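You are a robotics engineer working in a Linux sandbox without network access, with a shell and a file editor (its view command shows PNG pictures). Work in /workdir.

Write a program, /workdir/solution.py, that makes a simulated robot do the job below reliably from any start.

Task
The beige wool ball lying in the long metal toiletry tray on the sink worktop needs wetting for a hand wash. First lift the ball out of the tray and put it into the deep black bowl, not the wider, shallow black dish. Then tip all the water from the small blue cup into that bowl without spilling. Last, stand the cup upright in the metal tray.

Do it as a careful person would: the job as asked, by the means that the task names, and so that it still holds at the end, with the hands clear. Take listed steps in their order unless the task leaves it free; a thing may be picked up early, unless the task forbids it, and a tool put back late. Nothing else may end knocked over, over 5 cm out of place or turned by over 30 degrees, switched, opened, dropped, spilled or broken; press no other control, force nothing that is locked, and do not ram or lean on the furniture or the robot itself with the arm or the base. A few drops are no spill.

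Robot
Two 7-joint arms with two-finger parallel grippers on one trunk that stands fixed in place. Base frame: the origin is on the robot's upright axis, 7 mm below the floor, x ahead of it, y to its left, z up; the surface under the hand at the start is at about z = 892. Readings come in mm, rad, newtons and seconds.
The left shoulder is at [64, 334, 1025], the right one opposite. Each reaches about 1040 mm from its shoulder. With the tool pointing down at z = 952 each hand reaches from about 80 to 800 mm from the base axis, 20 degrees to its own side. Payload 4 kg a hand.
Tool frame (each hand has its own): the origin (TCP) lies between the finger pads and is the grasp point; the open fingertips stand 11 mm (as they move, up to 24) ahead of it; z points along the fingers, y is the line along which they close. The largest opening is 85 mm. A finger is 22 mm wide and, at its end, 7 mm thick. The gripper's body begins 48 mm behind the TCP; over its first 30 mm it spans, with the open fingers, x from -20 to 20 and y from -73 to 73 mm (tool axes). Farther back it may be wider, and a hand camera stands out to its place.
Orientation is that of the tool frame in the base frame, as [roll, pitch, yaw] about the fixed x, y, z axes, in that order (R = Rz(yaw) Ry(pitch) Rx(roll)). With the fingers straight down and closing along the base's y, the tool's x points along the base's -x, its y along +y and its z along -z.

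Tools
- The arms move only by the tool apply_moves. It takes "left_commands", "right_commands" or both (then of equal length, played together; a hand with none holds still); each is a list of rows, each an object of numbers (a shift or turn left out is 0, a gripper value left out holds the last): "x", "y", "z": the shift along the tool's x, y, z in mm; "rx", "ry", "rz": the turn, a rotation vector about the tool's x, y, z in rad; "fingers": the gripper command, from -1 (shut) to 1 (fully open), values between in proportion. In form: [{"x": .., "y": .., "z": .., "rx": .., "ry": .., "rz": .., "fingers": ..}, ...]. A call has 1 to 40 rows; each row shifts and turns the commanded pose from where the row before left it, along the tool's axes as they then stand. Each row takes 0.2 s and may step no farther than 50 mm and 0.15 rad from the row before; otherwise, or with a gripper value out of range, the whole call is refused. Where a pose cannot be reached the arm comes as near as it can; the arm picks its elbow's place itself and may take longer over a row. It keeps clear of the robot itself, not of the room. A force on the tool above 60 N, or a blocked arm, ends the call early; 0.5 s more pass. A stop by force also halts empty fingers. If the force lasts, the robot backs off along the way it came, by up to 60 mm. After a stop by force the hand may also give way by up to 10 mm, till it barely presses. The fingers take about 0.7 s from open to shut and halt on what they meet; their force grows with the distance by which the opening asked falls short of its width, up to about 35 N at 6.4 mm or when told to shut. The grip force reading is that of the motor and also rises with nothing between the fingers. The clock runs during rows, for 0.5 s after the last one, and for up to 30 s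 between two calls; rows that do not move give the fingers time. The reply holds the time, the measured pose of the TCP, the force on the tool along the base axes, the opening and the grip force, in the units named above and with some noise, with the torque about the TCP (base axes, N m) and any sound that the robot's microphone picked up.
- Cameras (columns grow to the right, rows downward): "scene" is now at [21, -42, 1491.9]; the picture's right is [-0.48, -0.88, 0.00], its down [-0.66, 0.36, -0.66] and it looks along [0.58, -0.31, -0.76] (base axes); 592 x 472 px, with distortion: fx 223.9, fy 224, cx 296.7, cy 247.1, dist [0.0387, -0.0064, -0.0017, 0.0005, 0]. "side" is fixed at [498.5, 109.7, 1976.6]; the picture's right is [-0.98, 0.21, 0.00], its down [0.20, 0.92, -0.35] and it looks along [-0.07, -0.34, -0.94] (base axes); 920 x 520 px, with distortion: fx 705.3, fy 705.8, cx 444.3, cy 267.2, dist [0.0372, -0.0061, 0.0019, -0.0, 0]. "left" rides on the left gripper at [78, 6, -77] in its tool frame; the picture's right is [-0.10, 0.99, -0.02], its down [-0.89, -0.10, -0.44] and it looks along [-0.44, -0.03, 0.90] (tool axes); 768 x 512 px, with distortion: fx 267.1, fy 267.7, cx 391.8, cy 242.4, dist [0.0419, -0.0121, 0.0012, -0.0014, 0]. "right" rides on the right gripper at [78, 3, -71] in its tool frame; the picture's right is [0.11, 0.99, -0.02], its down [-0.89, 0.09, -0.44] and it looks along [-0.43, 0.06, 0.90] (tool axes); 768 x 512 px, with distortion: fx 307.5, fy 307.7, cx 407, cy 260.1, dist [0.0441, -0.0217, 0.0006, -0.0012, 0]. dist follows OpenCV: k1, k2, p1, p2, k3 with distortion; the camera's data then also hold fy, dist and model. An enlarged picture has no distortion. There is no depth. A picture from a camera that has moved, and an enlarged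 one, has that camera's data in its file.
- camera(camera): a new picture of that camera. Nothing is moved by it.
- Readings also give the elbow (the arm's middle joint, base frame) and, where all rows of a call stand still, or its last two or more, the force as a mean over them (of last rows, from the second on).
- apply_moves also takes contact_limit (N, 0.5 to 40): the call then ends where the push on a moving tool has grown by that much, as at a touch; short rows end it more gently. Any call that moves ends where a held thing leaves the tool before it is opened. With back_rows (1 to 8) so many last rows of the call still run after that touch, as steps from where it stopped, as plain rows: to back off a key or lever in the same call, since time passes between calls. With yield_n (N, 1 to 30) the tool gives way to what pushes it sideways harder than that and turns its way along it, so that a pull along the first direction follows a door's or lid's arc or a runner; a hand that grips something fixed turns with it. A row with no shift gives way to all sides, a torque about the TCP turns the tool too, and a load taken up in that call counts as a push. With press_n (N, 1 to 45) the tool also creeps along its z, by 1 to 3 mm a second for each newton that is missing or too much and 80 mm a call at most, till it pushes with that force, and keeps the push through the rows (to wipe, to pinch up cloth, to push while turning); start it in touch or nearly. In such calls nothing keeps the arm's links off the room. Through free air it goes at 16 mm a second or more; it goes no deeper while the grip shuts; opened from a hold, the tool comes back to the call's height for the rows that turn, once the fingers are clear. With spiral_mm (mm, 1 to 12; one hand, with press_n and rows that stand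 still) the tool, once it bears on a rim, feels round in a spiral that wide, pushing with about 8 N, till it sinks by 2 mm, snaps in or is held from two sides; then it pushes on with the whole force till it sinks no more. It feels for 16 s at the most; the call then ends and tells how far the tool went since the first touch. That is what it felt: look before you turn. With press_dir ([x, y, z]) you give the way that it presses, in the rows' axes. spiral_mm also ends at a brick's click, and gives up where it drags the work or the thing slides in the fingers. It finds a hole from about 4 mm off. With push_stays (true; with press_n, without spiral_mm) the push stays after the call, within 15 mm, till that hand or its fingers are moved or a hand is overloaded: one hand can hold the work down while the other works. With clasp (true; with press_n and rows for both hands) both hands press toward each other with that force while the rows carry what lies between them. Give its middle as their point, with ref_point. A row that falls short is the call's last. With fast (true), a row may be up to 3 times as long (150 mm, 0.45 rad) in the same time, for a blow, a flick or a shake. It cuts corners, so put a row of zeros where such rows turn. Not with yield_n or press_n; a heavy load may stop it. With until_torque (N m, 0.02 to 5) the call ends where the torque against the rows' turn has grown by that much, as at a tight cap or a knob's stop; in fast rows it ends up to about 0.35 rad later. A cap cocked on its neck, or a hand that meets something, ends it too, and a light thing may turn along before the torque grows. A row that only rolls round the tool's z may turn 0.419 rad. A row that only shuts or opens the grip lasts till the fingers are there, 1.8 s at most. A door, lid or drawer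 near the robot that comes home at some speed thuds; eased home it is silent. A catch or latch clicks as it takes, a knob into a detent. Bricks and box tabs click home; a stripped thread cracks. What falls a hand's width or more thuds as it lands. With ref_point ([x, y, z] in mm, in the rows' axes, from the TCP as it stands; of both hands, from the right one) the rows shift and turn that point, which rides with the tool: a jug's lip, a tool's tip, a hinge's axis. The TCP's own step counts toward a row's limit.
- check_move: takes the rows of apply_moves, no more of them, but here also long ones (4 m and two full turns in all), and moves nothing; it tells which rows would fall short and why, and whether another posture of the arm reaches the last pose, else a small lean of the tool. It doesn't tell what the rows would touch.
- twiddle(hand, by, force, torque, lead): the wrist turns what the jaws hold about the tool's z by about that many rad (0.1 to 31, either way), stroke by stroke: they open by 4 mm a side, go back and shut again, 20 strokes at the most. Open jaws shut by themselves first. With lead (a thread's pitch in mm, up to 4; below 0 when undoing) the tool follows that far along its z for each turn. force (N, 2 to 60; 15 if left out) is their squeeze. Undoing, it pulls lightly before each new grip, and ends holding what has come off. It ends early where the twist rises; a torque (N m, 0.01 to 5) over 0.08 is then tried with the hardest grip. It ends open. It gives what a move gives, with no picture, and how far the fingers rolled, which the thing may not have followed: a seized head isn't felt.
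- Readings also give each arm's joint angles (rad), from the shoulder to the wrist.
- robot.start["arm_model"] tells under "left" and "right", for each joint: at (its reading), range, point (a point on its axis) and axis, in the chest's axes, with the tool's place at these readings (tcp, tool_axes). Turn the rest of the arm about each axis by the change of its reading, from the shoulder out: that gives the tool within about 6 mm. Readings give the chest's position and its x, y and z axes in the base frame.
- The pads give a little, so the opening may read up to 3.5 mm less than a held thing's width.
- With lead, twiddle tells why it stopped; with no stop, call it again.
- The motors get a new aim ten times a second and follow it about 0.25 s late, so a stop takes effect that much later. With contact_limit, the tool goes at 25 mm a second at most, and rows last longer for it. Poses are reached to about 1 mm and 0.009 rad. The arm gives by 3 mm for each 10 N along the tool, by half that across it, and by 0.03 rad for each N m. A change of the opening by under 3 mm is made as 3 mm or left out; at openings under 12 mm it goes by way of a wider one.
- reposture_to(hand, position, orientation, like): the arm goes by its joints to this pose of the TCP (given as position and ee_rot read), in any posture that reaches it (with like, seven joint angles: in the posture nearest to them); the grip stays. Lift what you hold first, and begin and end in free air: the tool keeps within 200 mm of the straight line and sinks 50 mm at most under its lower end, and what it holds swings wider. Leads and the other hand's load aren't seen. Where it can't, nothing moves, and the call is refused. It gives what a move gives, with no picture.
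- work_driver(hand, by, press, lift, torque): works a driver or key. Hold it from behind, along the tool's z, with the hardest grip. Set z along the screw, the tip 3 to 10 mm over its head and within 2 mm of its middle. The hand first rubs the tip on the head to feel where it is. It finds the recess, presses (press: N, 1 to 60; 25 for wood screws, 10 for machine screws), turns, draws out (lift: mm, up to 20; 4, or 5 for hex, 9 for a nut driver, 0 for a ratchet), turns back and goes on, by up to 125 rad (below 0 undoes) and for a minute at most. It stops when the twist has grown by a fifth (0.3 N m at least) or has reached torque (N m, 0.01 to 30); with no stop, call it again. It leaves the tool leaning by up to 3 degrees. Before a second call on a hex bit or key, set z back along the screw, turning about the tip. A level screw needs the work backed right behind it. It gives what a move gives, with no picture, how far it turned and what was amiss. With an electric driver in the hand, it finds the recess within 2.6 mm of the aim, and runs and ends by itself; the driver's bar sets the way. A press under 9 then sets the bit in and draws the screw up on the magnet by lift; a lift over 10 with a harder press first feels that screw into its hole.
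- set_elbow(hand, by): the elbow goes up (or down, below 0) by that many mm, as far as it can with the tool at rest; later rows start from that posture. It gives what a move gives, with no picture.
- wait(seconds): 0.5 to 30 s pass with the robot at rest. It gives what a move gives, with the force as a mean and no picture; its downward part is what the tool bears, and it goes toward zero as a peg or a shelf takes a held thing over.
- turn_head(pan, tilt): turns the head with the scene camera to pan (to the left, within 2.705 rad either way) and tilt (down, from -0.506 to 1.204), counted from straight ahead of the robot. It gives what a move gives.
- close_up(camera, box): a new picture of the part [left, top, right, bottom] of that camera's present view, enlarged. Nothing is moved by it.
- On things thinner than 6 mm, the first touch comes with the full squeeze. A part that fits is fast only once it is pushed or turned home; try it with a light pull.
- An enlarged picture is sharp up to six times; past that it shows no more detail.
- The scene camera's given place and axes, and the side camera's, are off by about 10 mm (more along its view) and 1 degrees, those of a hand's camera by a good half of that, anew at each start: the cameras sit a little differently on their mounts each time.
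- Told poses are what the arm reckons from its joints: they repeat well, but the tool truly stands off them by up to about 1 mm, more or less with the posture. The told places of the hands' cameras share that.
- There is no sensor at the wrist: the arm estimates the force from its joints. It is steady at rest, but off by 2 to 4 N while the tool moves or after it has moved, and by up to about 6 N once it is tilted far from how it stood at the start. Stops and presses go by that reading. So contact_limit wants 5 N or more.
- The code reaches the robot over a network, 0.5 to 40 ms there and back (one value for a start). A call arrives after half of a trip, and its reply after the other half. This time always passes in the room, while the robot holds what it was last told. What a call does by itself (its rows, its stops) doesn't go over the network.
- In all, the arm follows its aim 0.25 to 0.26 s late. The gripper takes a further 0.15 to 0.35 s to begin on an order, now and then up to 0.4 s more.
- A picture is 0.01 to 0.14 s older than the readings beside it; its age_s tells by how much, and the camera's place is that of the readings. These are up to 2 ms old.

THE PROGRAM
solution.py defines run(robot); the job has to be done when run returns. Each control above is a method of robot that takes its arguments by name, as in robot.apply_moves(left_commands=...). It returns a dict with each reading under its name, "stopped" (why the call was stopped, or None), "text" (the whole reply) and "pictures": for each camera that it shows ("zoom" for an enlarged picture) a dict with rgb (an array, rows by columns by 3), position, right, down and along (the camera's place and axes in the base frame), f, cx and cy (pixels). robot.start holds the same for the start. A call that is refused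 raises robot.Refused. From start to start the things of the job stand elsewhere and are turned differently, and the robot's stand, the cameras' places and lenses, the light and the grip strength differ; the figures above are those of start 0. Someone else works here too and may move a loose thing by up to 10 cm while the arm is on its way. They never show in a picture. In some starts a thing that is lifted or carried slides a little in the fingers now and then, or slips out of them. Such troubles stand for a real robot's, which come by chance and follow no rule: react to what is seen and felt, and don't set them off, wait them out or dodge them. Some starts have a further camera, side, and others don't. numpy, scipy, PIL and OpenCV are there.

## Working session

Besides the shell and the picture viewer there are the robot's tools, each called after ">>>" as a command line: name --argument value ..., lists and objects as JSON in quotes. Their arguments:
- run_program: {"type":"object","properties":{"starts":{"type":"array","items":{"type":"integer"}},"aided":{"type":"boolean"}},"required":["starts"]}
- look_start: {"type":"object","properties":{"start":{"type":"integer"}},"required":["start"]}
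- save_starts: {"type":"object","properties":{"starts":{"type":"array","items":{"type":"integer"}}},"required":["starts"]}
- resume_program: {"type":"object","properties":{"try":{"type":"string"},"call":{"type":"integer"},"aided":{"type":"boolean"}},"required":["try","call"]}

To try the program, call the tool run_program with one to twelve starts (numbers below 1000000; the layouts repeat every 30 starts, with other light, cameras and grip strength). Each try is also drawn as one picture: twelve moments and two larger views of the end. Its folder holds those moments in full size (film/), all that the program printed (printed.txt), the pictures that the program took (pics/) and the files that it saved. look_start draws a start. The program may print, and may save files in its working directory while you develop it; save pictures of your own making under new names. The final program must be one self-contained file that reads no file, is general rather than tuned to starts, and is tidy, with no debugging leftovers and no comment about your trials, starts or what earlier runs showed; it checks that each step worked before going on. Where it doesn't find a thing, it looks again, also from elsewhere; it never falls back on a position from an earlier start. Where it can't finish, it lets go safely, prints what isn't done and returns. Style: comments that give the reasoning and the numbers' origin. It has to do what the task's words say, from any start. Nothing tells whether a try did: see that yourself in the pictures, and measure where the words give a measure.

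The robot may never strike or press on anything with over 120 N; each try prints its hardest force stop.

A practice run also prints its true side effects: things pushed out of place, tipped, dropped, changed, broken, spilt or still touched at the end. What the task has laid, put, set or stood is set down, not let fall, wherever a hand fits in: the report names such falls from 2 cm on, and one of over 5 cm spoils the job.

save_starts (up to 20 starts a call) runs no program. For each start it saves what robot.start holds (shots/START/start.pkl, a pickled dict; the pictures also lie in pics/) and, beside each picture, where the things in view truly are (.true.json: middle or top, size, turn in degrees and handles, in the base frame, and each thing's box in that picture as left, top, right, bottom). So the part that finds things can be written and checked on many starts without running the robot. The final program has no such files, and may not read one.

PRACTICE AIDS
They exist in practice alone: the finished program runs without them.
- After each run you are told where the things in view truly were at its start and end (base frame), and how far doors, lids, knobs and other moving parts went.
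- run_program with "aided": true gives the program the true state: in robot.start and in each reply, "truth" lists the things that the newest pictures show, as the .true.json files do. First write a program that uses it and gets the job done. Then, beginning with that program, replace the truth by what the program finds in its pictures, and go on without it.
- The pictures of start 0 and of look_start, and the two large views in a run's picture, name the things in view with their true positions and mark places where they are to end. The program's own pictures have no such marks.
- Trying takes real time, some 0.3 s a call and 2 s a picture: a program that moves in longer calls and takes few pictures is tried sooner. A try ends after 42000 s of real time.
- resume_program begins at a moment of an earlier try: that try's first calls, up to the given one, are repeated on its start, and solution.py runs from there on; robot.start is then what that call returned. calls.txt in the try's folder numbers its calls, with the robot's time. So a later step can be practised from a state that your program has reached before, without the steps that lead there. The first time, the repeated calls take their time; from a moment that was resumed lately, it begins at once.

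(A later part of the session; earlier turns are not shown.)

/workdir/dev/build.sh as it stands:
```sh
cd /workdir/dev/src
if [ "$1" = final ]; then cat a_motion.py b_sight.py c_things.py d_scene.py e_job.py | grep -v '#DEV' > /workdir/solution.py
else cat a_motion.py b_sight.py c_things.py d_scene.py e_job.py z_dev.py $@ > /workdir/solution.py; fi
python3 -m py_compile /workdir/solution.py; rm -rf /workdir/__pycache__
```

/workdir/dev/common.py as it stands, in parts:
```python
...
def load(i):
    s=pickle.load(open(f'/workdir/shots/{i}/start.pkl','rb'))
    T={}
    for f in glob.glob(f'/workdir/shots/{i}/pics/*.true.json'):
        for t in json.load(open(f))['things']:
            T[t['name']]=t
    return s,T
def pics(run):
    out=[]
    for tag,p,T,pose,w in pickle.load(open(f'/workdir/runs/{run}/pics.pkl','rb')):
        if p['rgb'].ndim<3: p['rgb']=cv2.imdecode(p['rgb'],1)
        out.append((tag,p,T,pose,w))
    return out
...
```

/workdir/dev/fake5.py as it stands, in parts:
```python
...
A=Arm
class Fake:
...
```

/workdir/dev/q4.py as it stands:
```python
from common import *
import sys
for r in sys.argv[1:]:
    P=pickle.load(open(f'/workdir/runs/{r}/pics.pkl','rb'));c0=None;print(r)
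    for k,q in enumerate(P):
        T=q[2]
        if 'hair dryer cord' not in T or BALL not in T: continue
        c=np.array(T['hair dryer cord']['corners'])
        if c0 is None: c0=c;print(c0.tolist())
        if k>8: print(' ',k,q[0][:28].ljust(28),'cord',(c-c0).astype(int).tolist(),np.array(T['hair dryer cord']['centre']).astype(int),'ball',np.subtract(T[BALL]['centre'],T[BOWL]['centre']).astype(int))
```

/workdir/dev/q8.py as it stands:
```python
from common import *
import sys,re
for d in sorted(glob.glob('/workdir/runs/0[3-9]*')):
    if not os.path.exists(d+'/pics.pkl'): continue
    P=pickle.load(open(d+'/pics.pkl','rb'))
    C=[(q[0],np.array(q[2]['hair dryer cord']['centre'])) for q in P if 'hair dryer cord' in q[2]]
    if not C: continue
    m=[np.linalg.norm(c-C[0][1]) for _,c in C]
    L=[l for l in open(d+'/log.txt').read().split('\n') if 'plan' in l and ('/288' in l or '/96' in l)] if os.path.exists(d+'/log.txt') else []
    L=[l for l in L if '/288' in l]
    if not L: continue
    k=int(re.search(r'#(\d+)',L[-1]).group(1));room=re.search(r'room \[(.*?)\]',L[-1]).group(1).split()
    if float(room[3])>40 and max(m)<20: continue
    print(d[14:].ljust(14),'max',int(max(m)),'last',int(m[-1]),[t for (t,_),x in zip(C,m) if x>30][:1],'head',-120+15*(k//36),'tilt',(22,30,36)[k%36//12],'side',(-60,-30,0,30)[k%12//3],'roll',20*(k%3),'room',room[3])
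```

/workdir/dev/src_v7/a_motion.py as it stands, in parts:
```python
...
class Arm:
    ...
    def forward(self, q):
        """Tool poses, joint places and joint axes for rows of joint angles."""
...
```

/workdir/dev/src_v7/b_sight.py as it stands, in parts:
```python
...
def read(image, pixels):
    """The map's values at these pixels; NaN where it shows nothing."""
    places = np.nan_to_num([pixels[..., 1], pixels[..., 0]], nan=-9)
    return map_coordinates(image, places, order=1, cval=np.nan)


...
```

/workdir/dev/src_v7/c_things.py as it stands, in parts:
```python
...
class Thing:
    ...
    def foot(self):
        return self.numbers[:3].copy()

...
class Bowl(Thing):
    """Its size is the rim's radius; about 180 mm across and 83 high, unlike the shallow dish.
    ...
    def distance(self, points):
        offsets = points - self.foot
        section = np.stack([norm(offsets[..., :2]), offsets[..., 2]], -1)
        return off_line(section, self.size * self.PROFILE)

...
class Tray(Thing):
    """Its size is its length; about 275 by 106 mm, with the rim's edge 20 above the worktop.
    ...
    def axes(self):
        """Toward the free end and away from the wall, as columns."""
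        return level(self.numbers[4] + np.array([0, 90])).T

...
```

View /workdir/dev/z.png

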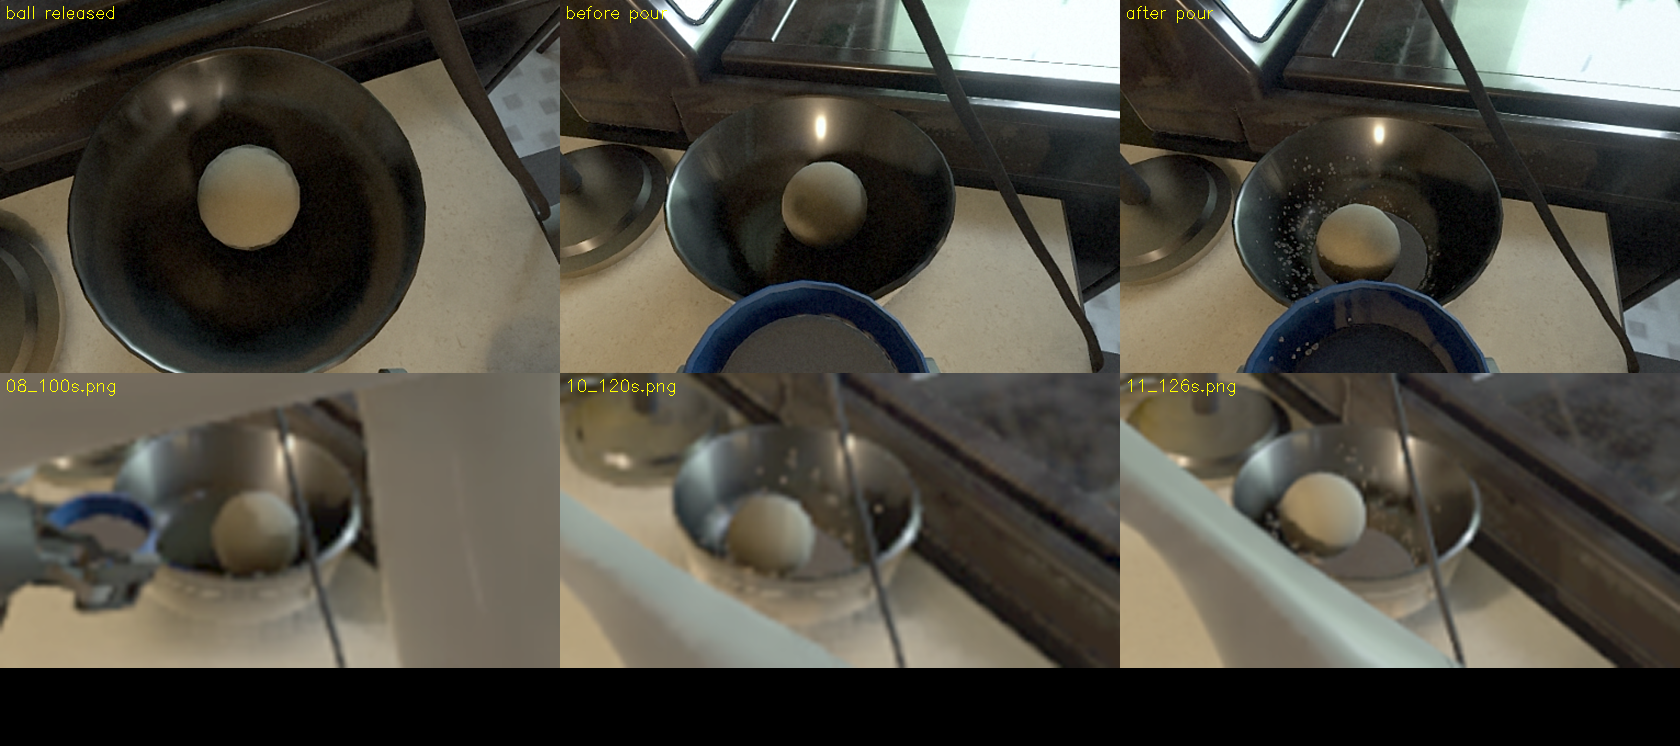

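View /workdir/dev/z1.png

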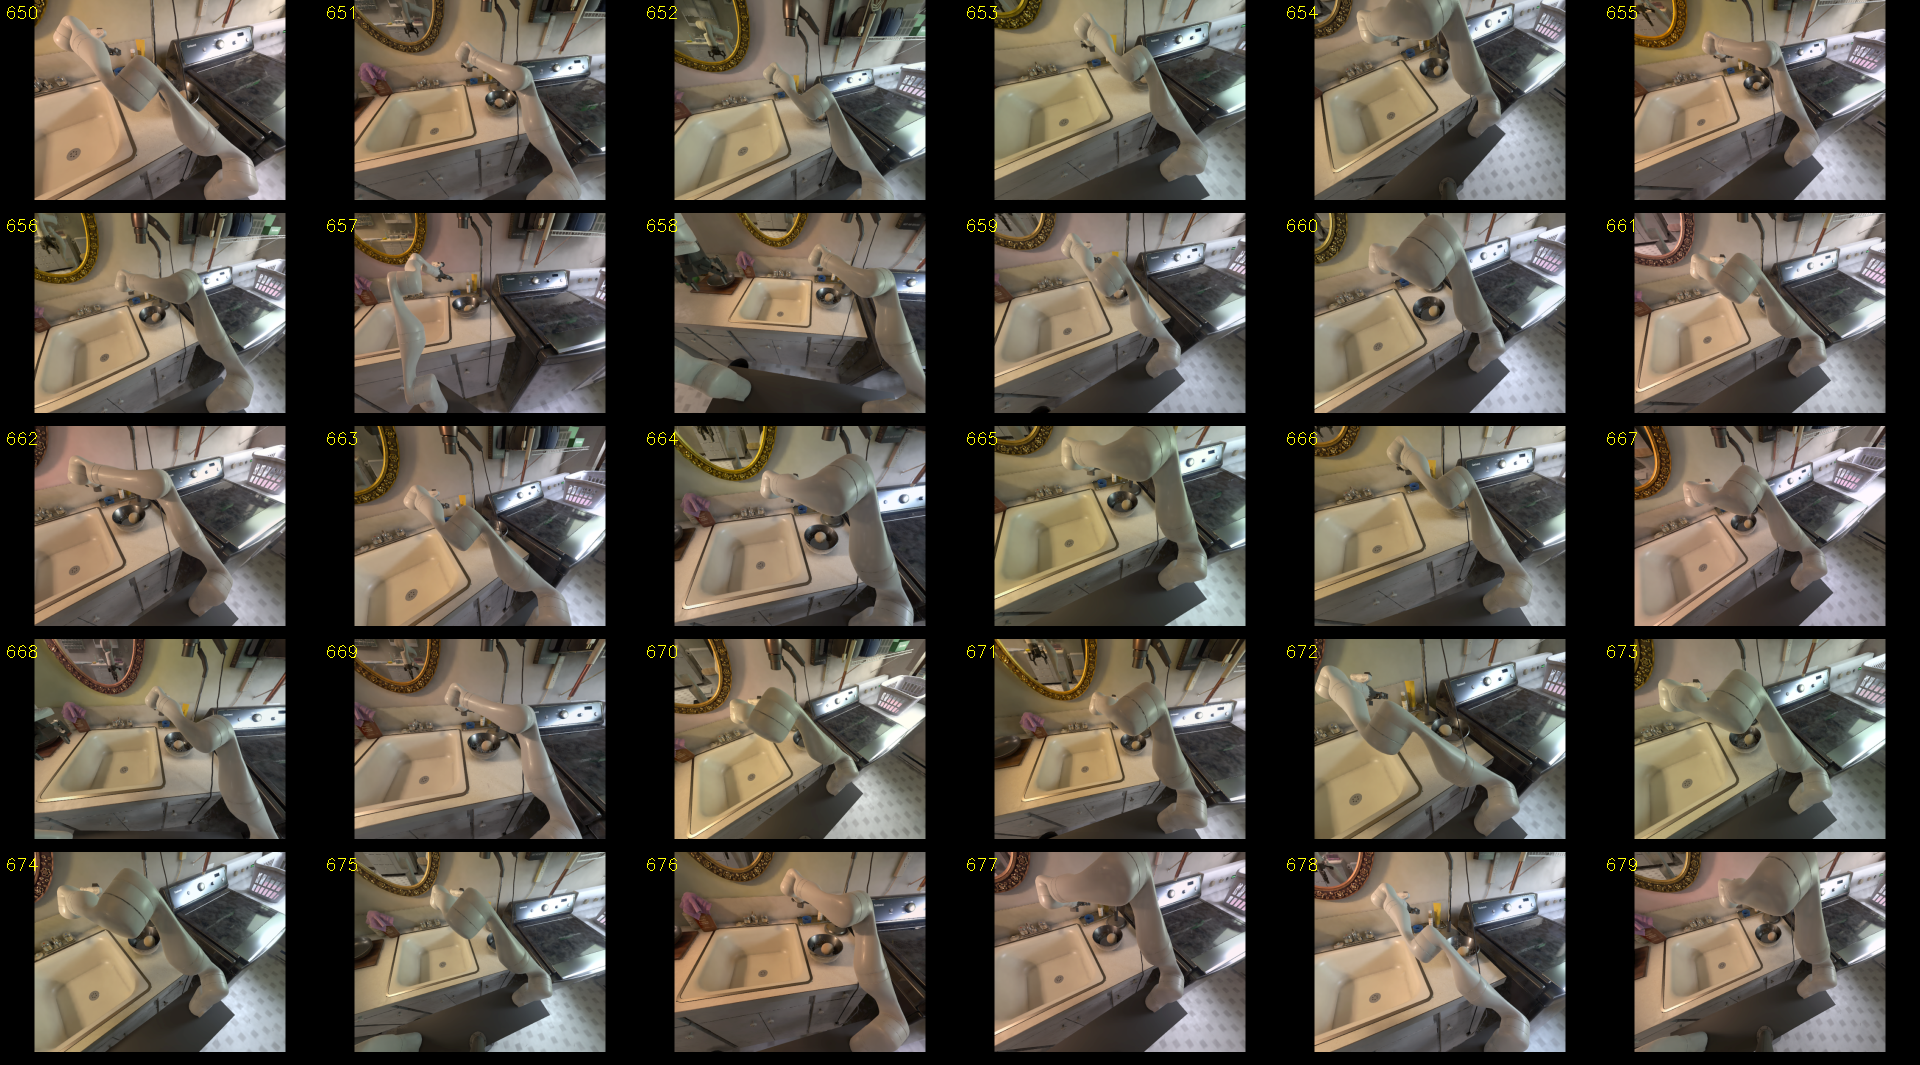

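```bash
cd /workdir/dev; bash build.sh; cat > q12.py <<'E'
"least gap of the arm's links (radius 50) to worktop and bowl, from logged joint readings"
import re,sys
from fake5 import *
for r in sys.argv[1:]:
    P=pickle.load(open(f'{r}/pics.pkl','rb'));L=open(f'{r}/log.txt').read()
    a=Fake(int(r.split('start')[1])%30).A['right'];B=Bowl(P[-1][7]['bowl'],[]);T=Tray(P[-1][7]['tray'],[]);top=B.foot[2]
    q=np.array([x.split() for x in re.findall(r'@ \w+ r \d+ [\d.]+ \[(.*?)\]',L.split('== survey')[1])],float)
    pl=a.forward(q)[1];s=np.linspace(0,1,30)[:,None];pts=np.hstack([pl[:,[j]]*(1-s)+pl[:,[j+2]]*s for j in (1,3)])
    front=(pts-T.foot)@T.axes[:,1]-2.2*T.size
    gap=np.hypot(np.maximum(front,0),np.maximum(pts[...,2]-top,0)).min(1)-50;gb=B.distance(pts).min(1)-50
    print(r[8:],'top %.0f'%top,'elbow',pl[-8:,3,2].round(),'worktop',gap[-8:].round(),'min %.0f'%gap.min(),'bowl',gb[-8:].round())
E
python3 q12.py ../runs/068_start{12,20,6,52}
```

```text
068_start12 top 946 elbow [1393. 1377. 1320. 1332. 1256. 1238. 1238. 1318.] worktop [120. 121. 118. 118. 107. 103. 103. 118.] min 103 bowl [199. 206. 243. 240. 188. 185. 185. 216.]
068_start20 top 973 elbow [1444. 1442. 1446. 1390. 1279. 1272. 1272. 1343.] worktop [111. 110. 109. 110.  88.  87.  87. 103.] min 86 bowl [194. 205. 230. 206. 125. 122. 122. 168.]
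068_start6 top 974 elbow [1400. 1382. 1366. 1382. 1229. 1221. 1221. 1313.] worktop [195. 185. 199. 196. 119. 116. 115. 163.] min 104 bowl [198. 201. 353. 294. 157. 147. 144. 255.]
068_start52 top 988 elbow [1416. 1405. 1369. 1390. 1260. 1250. 1250. 1336.] worktop [150. 148. 149. 149. 100.  96.  96. 131.] min 96 bowl [199. 209. 279. 258. 137. 132. 131. 198.]
```

>>> run_program --starts '[678,672,663,650]' --aided true

```text
start 678: the program ran to its end; ended at 128 s after 68 calls; force stops 0; side effects: none; picture: runs/072_start678/film.png
truly, at the start (base frame, mm): wool dryer ball middle [917.0, -224.0, 1023.0], turned 146.0 degrees; black bowl middle [504.0, -391.0, 1028.0], turned -117.0 degrees; detergent cup middle [398.0, -176.0, 999.0], turned 152.0 degrees; silver tray middle [916.0, -324.0, 992.0], turned 179.0 degrees; hair dryer cord middle [391.0, -401.0, 1009.0]; hair drawer middle [499.0, -331.0, 841.0], slid to 0.0 (shut 0.0, open 402.0); hair dryer stand middle [754.0, -407.0, 1289.0], turned 178.0 degrees
truly, at the end (base frame, mm): wool dryer ball middle [492.0, -402.0, 1025.0], turned 73.0 degrees; black bowl middle [504.0, -391.0, 1028.0], turned -117.0 degrees; detergent cup middle [917.0, -248.0, 1003.0], turned -179.0 degrees; silver tray middle [916.0, -324.0, 992.0], turned 179.0 degrees; hair oil bottle middle [907.0, -356.0, 1062.0], turned -111.0 degrees; hair dryer stand middle [754.0, -407.0, 1289.0], turned 178.0 degrees; hand cream tube middle [920.0, -420.0, 1085.0], turned -126.0 degrees; cold tap middle [955.0, 100.0, 1028.0], turned to 0.0 degrees (shut 0.0, open 120.0); faucet spout middle [892.0, 162.0, 1092.0], turned to 0.0 degrees (shut -40.0, open 40.0)
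truly, parts that move: hair drawer slides from 0 (shut) to 402 (open) mm: 0 at the start, 0 to 0 on the way, 0 at the end; faucet spout turns from -40 (shut) to 40 (open) degrees: 0 at the start, 0 to 0 on the way, 0 at the end; cold tap turns from 0 (shut) to 120 (open) degrees: 0 at the start, 0 to 0 on the way, 0 at the end; washing machine power button slides from 0 (shut) to 4 (open) mm: -0 at the start, -0 to -0 on the way, -0 at the end; hot tap turns from 0 (shut) to 120 (open) degrees: 0 at the start, 0 to 0 on the way, 0 at the end
All steps are done.

start 672: the program ran to its end; ended at 127 s after 68 calls; force stops 0; side effects: none; picture: runs/072_start672/film.png
truly, at the start (base frame, mm): wool dryer ball middle [840.0, -195.0, 985.0], turned 103.0 degrees; black bowl middle [452.0, -407.0, 990.0], turned -64.0 degrees; detergent cup middle [281.0, -203.0, 961.0], turned -50.0 degrees; silver tray middle [850.0, -292.0, 955.0], turned -179.0 degrees; hair dryer cord middle [344.0, -388.0, 971.0]; hair drawer middle [445.0, -316.0, 809.0], slid to 0.0 (shut 0.0, open 388.0); hair dryer stand middle [693.0, -380.0, 1241.0], turned -179.0 degrees
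truly, at the end (base frame, mm): wool dryer ball middle [482.0, -386.0, 987.0], turned 49.0 degrees; black bowl middle [452.0, -407.0, 990.0], turned -64.0 degrees; detergent cup middle [850.0, -219.0, 965.0], turned -40.0 degrees; silver tray middle [850.0, -292.0, 955.0], turned -179.0 degrees; hair oil bottle middle [842.0, -323.0, 1023.0], turned -109.0 degrees; hand cream tube middle [858.0, -385.0, 1051.0], turned -124.0 degrees; hair dryer stand middle [693.0, -380.0, 1241.0], turned -179.0 degrees; cold tap middle [868.0, 116.0, 989.0], turned to 0.0 degrees (shut 0.0, open 120.0); faucet spout middle [805.0, 174.0, 1051.0], turned to 0.0 degrees (shut -40.0, open 40.0); hot tap middle [866.0, 245.0, 989.0], turned to 0.0 degrees (shut 0.0, open 120.0)
truly, parts that move: hair drawer slides from 0 (shut) to 388 (open) mm: 0 at the start, 0 to 0 on the way, 0 at the end; faucet spout turns from -40 (shut) to 40 (open) degrees: 0 at the start, 0 to 0 on the way, 0 at the end; cold tap turns from 0 (shut) to 120 (open) degrees: 0 at the start, 0 to 0 on the way, 0 at the end; hot tap turns from 0 (shut) to 120 (open) degrees: 0 at the start, 0 to 0 on the way, 0 at the end; washing machine power button slides from 0 (shut) to 4 (open) mm: -0 at the start, -0 to -0 on the way, -0 at the end
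All steps are done.

start 663: the program ran to its end; ended at 125 s after 68 calls; force stops 0; side effects: none; picture: runs/072_start663/film.png
truly, at the start (base frame, mm): wool dryer ball middle [899.0, -170.0, 988.0], turned 29.0 degrees; black bowl middle [539.0, -401.0, 993.0], turned 171.0 degrees; detergent cup middle [553.0, -196.0, 965.0], turned -2.0 degrees; silver tray middle [901.0, -246.0, 958.0], turned -175.0 degrees; hair dryer cord middle [412.0, -377.0, 975.0]; hair drawer middle [506.0, -298.0, 814.0], slid to 0.0 (shut 0.0, open 384.0); hair dryer stand middle [757.0, -343.0, 1242.0], turned -175.0 degrees
truly, at the end (base frame, mm): wool dryer ball middle [540.0, -418.0, 990.0], turned -7.0 degrees; black bowl middle [539.0, -401.0, 993.0], turned 171.0 degrees; detergent cup middle [896.0, -173.0, 969.0], turned 42.0 degrees; silver tray middle [902.0, -246.0, 958.0], turned -175.0 degrees; hair oil bottle middle [896.0, -277.0, 1027.0], turned -105.0 degrees; hair dryer stand middle [757.0, -343.0, 1242.0], turned -175.0 degrees; hand cream tube middle [916.0, -337.0, 1055.0], turned -120.0 degrees; cold tap middle [892.0, 160.0, 992.0], turned to 0.0 degrees (shut 0.0, open 120.0); faucet spout middle [826.0, 212.0, 1054.0], turned to 0.0 degrees (shut -40.0, open 40.0)
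truly, parts that move: hair drawer slides from 0 (shut) to 384 (open) mm: 0 at the start, 0 to 0 on the way, 0 at the end; faucet spout turns from -40 (shut) to 40 (open) degrees: 0 at the start, 0 to 0 on the way, 0 at the end; cold tap turns from 0 (shut) to 120 (open) degrees: 0 at the start, 0 to 0 on the way, 0 at the end; hot tap turns from 0 (shut) to 120 (open) degrees: 0 at the start, 0 to 0 on the way, 0 at the end; washing machine power button slides from 0 (shut) to 4 (open) mm: -0 at the start, -0 to -0 on the way, -0 at the end
All steps are done.

start 650: the program ran to its end; ended at 123 s after 68 calls; force stops 0; side effects: none; picture: runs/072_start650/film.png
truly, at the start (base frame, mm): wool dryer ball middle [868.0, -120.0, 1014.0], turned -79.0 degrees; black bowl middle [450.0, -341.0, 1020.0], turned 82.0 degrees; detergent cup middle [282.0, -151.0, 990.0], turned 20.0 degrees; silver tray middle [878.0, -202.0, 983.0], turned -178.0 degrees; hair dryer cord middle [363.0, -322.0, 999.0]; hair drawer middle [464.0, -238.0, 833.0], slid to 0.0 (shut 0.0, open 400.0); hair dryer stand middle [722.0, -297.0, 1279.0], turned -178.0 degrees
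truly, at the end (base frame, mm): wool dryer ball middle [454.0, -370.0, 1016.0], turned -141.0 degrees; black bowl middle [450.0, -341.0, 1020.0], turned 82.0 degrees; detergent cup middle [875.0, -126.0, 995.0], turned 60.0 degrees; silver tray middle [878.0, -202.0, 983.0], turned -178.0 degrees; hair oil bottle middle [870.0, -235.0, 1059.0], turned -108.0 degrees; hair dryer stand middle [722.0, -297.0, 1279.0], turned -178.0 degrees; hand cream tube middle [888.0, -298.0, 1082.0], turned -123.0 degrees; cold tap middle [887.0, 220.0, 1019.0], turned to 0.0 degrees (shut 0.0, open 120.0); faucet spout middle [821.0, 278.0, 1083.0], turned to 0.0 degrees (shut -40.0, open 40.0)
truly, parts that move: hair drawer slides from 0 (shut) to 400 (open) mm: 0 at the start, 0 to 0 on the way, 0 at the end; faucet spout turns from -40 (shut) to 40 (open) degrees: 0 at the start, 0 to 0 on the way, 0 at the end; cold tap turns from 0 (shut) to 120 (open) degrees: 0 at the start, 0 to 0 on the way, 0 at the end; washing machine power button slides from 0 (shut) to 4 (open) mm: -0 at the start, -0 to -0 on the way, -0 at the end
All steps are done.
```

```bash
cd /workdir/dev; cp final_v7.py /workdir/solution.py; python3 q12.py ../runs/072_*; python3 q8.py | tail -4; python3 q4.py 072_start672 | sed 's/cord.*ball/ball/'; grep -h plan ../runs/072_start678/log.txt | tail -2
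```

```text
072_start650 top 974 elbow [1431. 1416. 1397. 1412. 1297. 1284. 1284. 1371.] worktop [112. 112. 110. 110.  95.  92.  92. 109.] min 86 bowl [203. 207. 234. 223. 142. 139. 139. 188.]
072_start663 top 950 elbow [1392. 1366. 1345. 1349. 1242. 1227. 1227. 1315.] worktop [165. 160. 164. 164. 127. 122. 122. 153.] min 118 bowl [207. 207. 328. 323. 225. 213. 213. 280.]
072_start672 top 945 elbow [1420. 1406. 1364. 1289. 1226. 1211. 1211. 1283.] worktop [115. 115. 112. 113.  98.  95.  95. 109.] min 95 bowl [195. 205. 243. 238. 183. 181. 183. 208.]
072_start678 top 984 elbow [1409. 1403. 1340. 1308. 1204. 1196. 1196. 1262.] worktop [135. 134. 134. 129.  74.  71.  71.  98.] min 71 bowl [183. 193. 291. 267. 141. 143. 143. 182.]
068_start80    max 0 last 0 [] head -105 tilt 30 side 0 roll 40 room 18.
072_start650   max 6 last 6 [] head -90 tilt 36 side 0 roll 40 room 10.
072_start663   max 0 last 0 [] head -90 tilt 30 side 0 roll 40 room 32.
072_start672   max 0 last 0 [] head -105 tilt 36 side 0 roll 40 room 32.
072_start672
[[644.0, -461.0, 1473.0], [644.0, -461.0, 1473.0], [211.0, -354.0, 896.0], [212.0, -365.0, 411.0]]
  9 move_ball.approach           ball [ 22  86 101]
  10 move_ball.mind_bowl          ball [12  9 56]
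  11 move_ball                    ball [-11 -15  -4]
  12 pour.pick_up.approach        ball [-11 -15  -4]
  13 pour.pick_up                 ball [-11 -15  -4]
  14 pour.pick_up                 ball [-11 -15  -4]
  15 pour.pick_up.check_hold      ball [-11 -15  -4]
  16 pour.approach.check_hold     ball [-11 -15  -4]
  17 pour.approach                ball [-11 -15  -4]
  18 pour.mind_bowl               ball [-11 -15  -4]
  19 pour.check_hold              ball [19 19 -3]
  20 stand_cup.approach.check_hol ball [29 18 -2]
  21 stand_cup.approach           ball [30 16 -3]
  22 stand_cup.check_hold         ball [32 17  8]
  23 stand_cup                    ball [30 21 -4]
  plan: #1 of 9/13 cost 0.4 head -35 tilt 55 room [ 81.  38.  36. 133.  65.  59.] play 0.47 miss 0.0 travel 2.2
  plan: #0 of 1/1 cost 0.2 head -35 tilt 55 room [140.  38.  36. 133. 178. 162.] play 0.47 miss 0.0 travel 1.1
```

```bash
cd /workdir; md5sum solution.py runs/069_start650/solution.py runs/070_start660/solution.py runs/071_start679/solution.py; python3 -B -c "import solution; print(callable(solution.run))"; grep -c -i -E 'debug|truth|pickle|open\(|#DEV' solution.py
```

```text
d3ec079837509774c9628117f6152b91  solution.py
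d3ec079837509774c9628117f6152b91  runs/069_start650/solution.py
d3ec079837509774c9628117f6152b91  runs/070_start660/solution.py
d3ec079837509774c9628117f6152b91  runs/071_start679/solution.py
True
0
```

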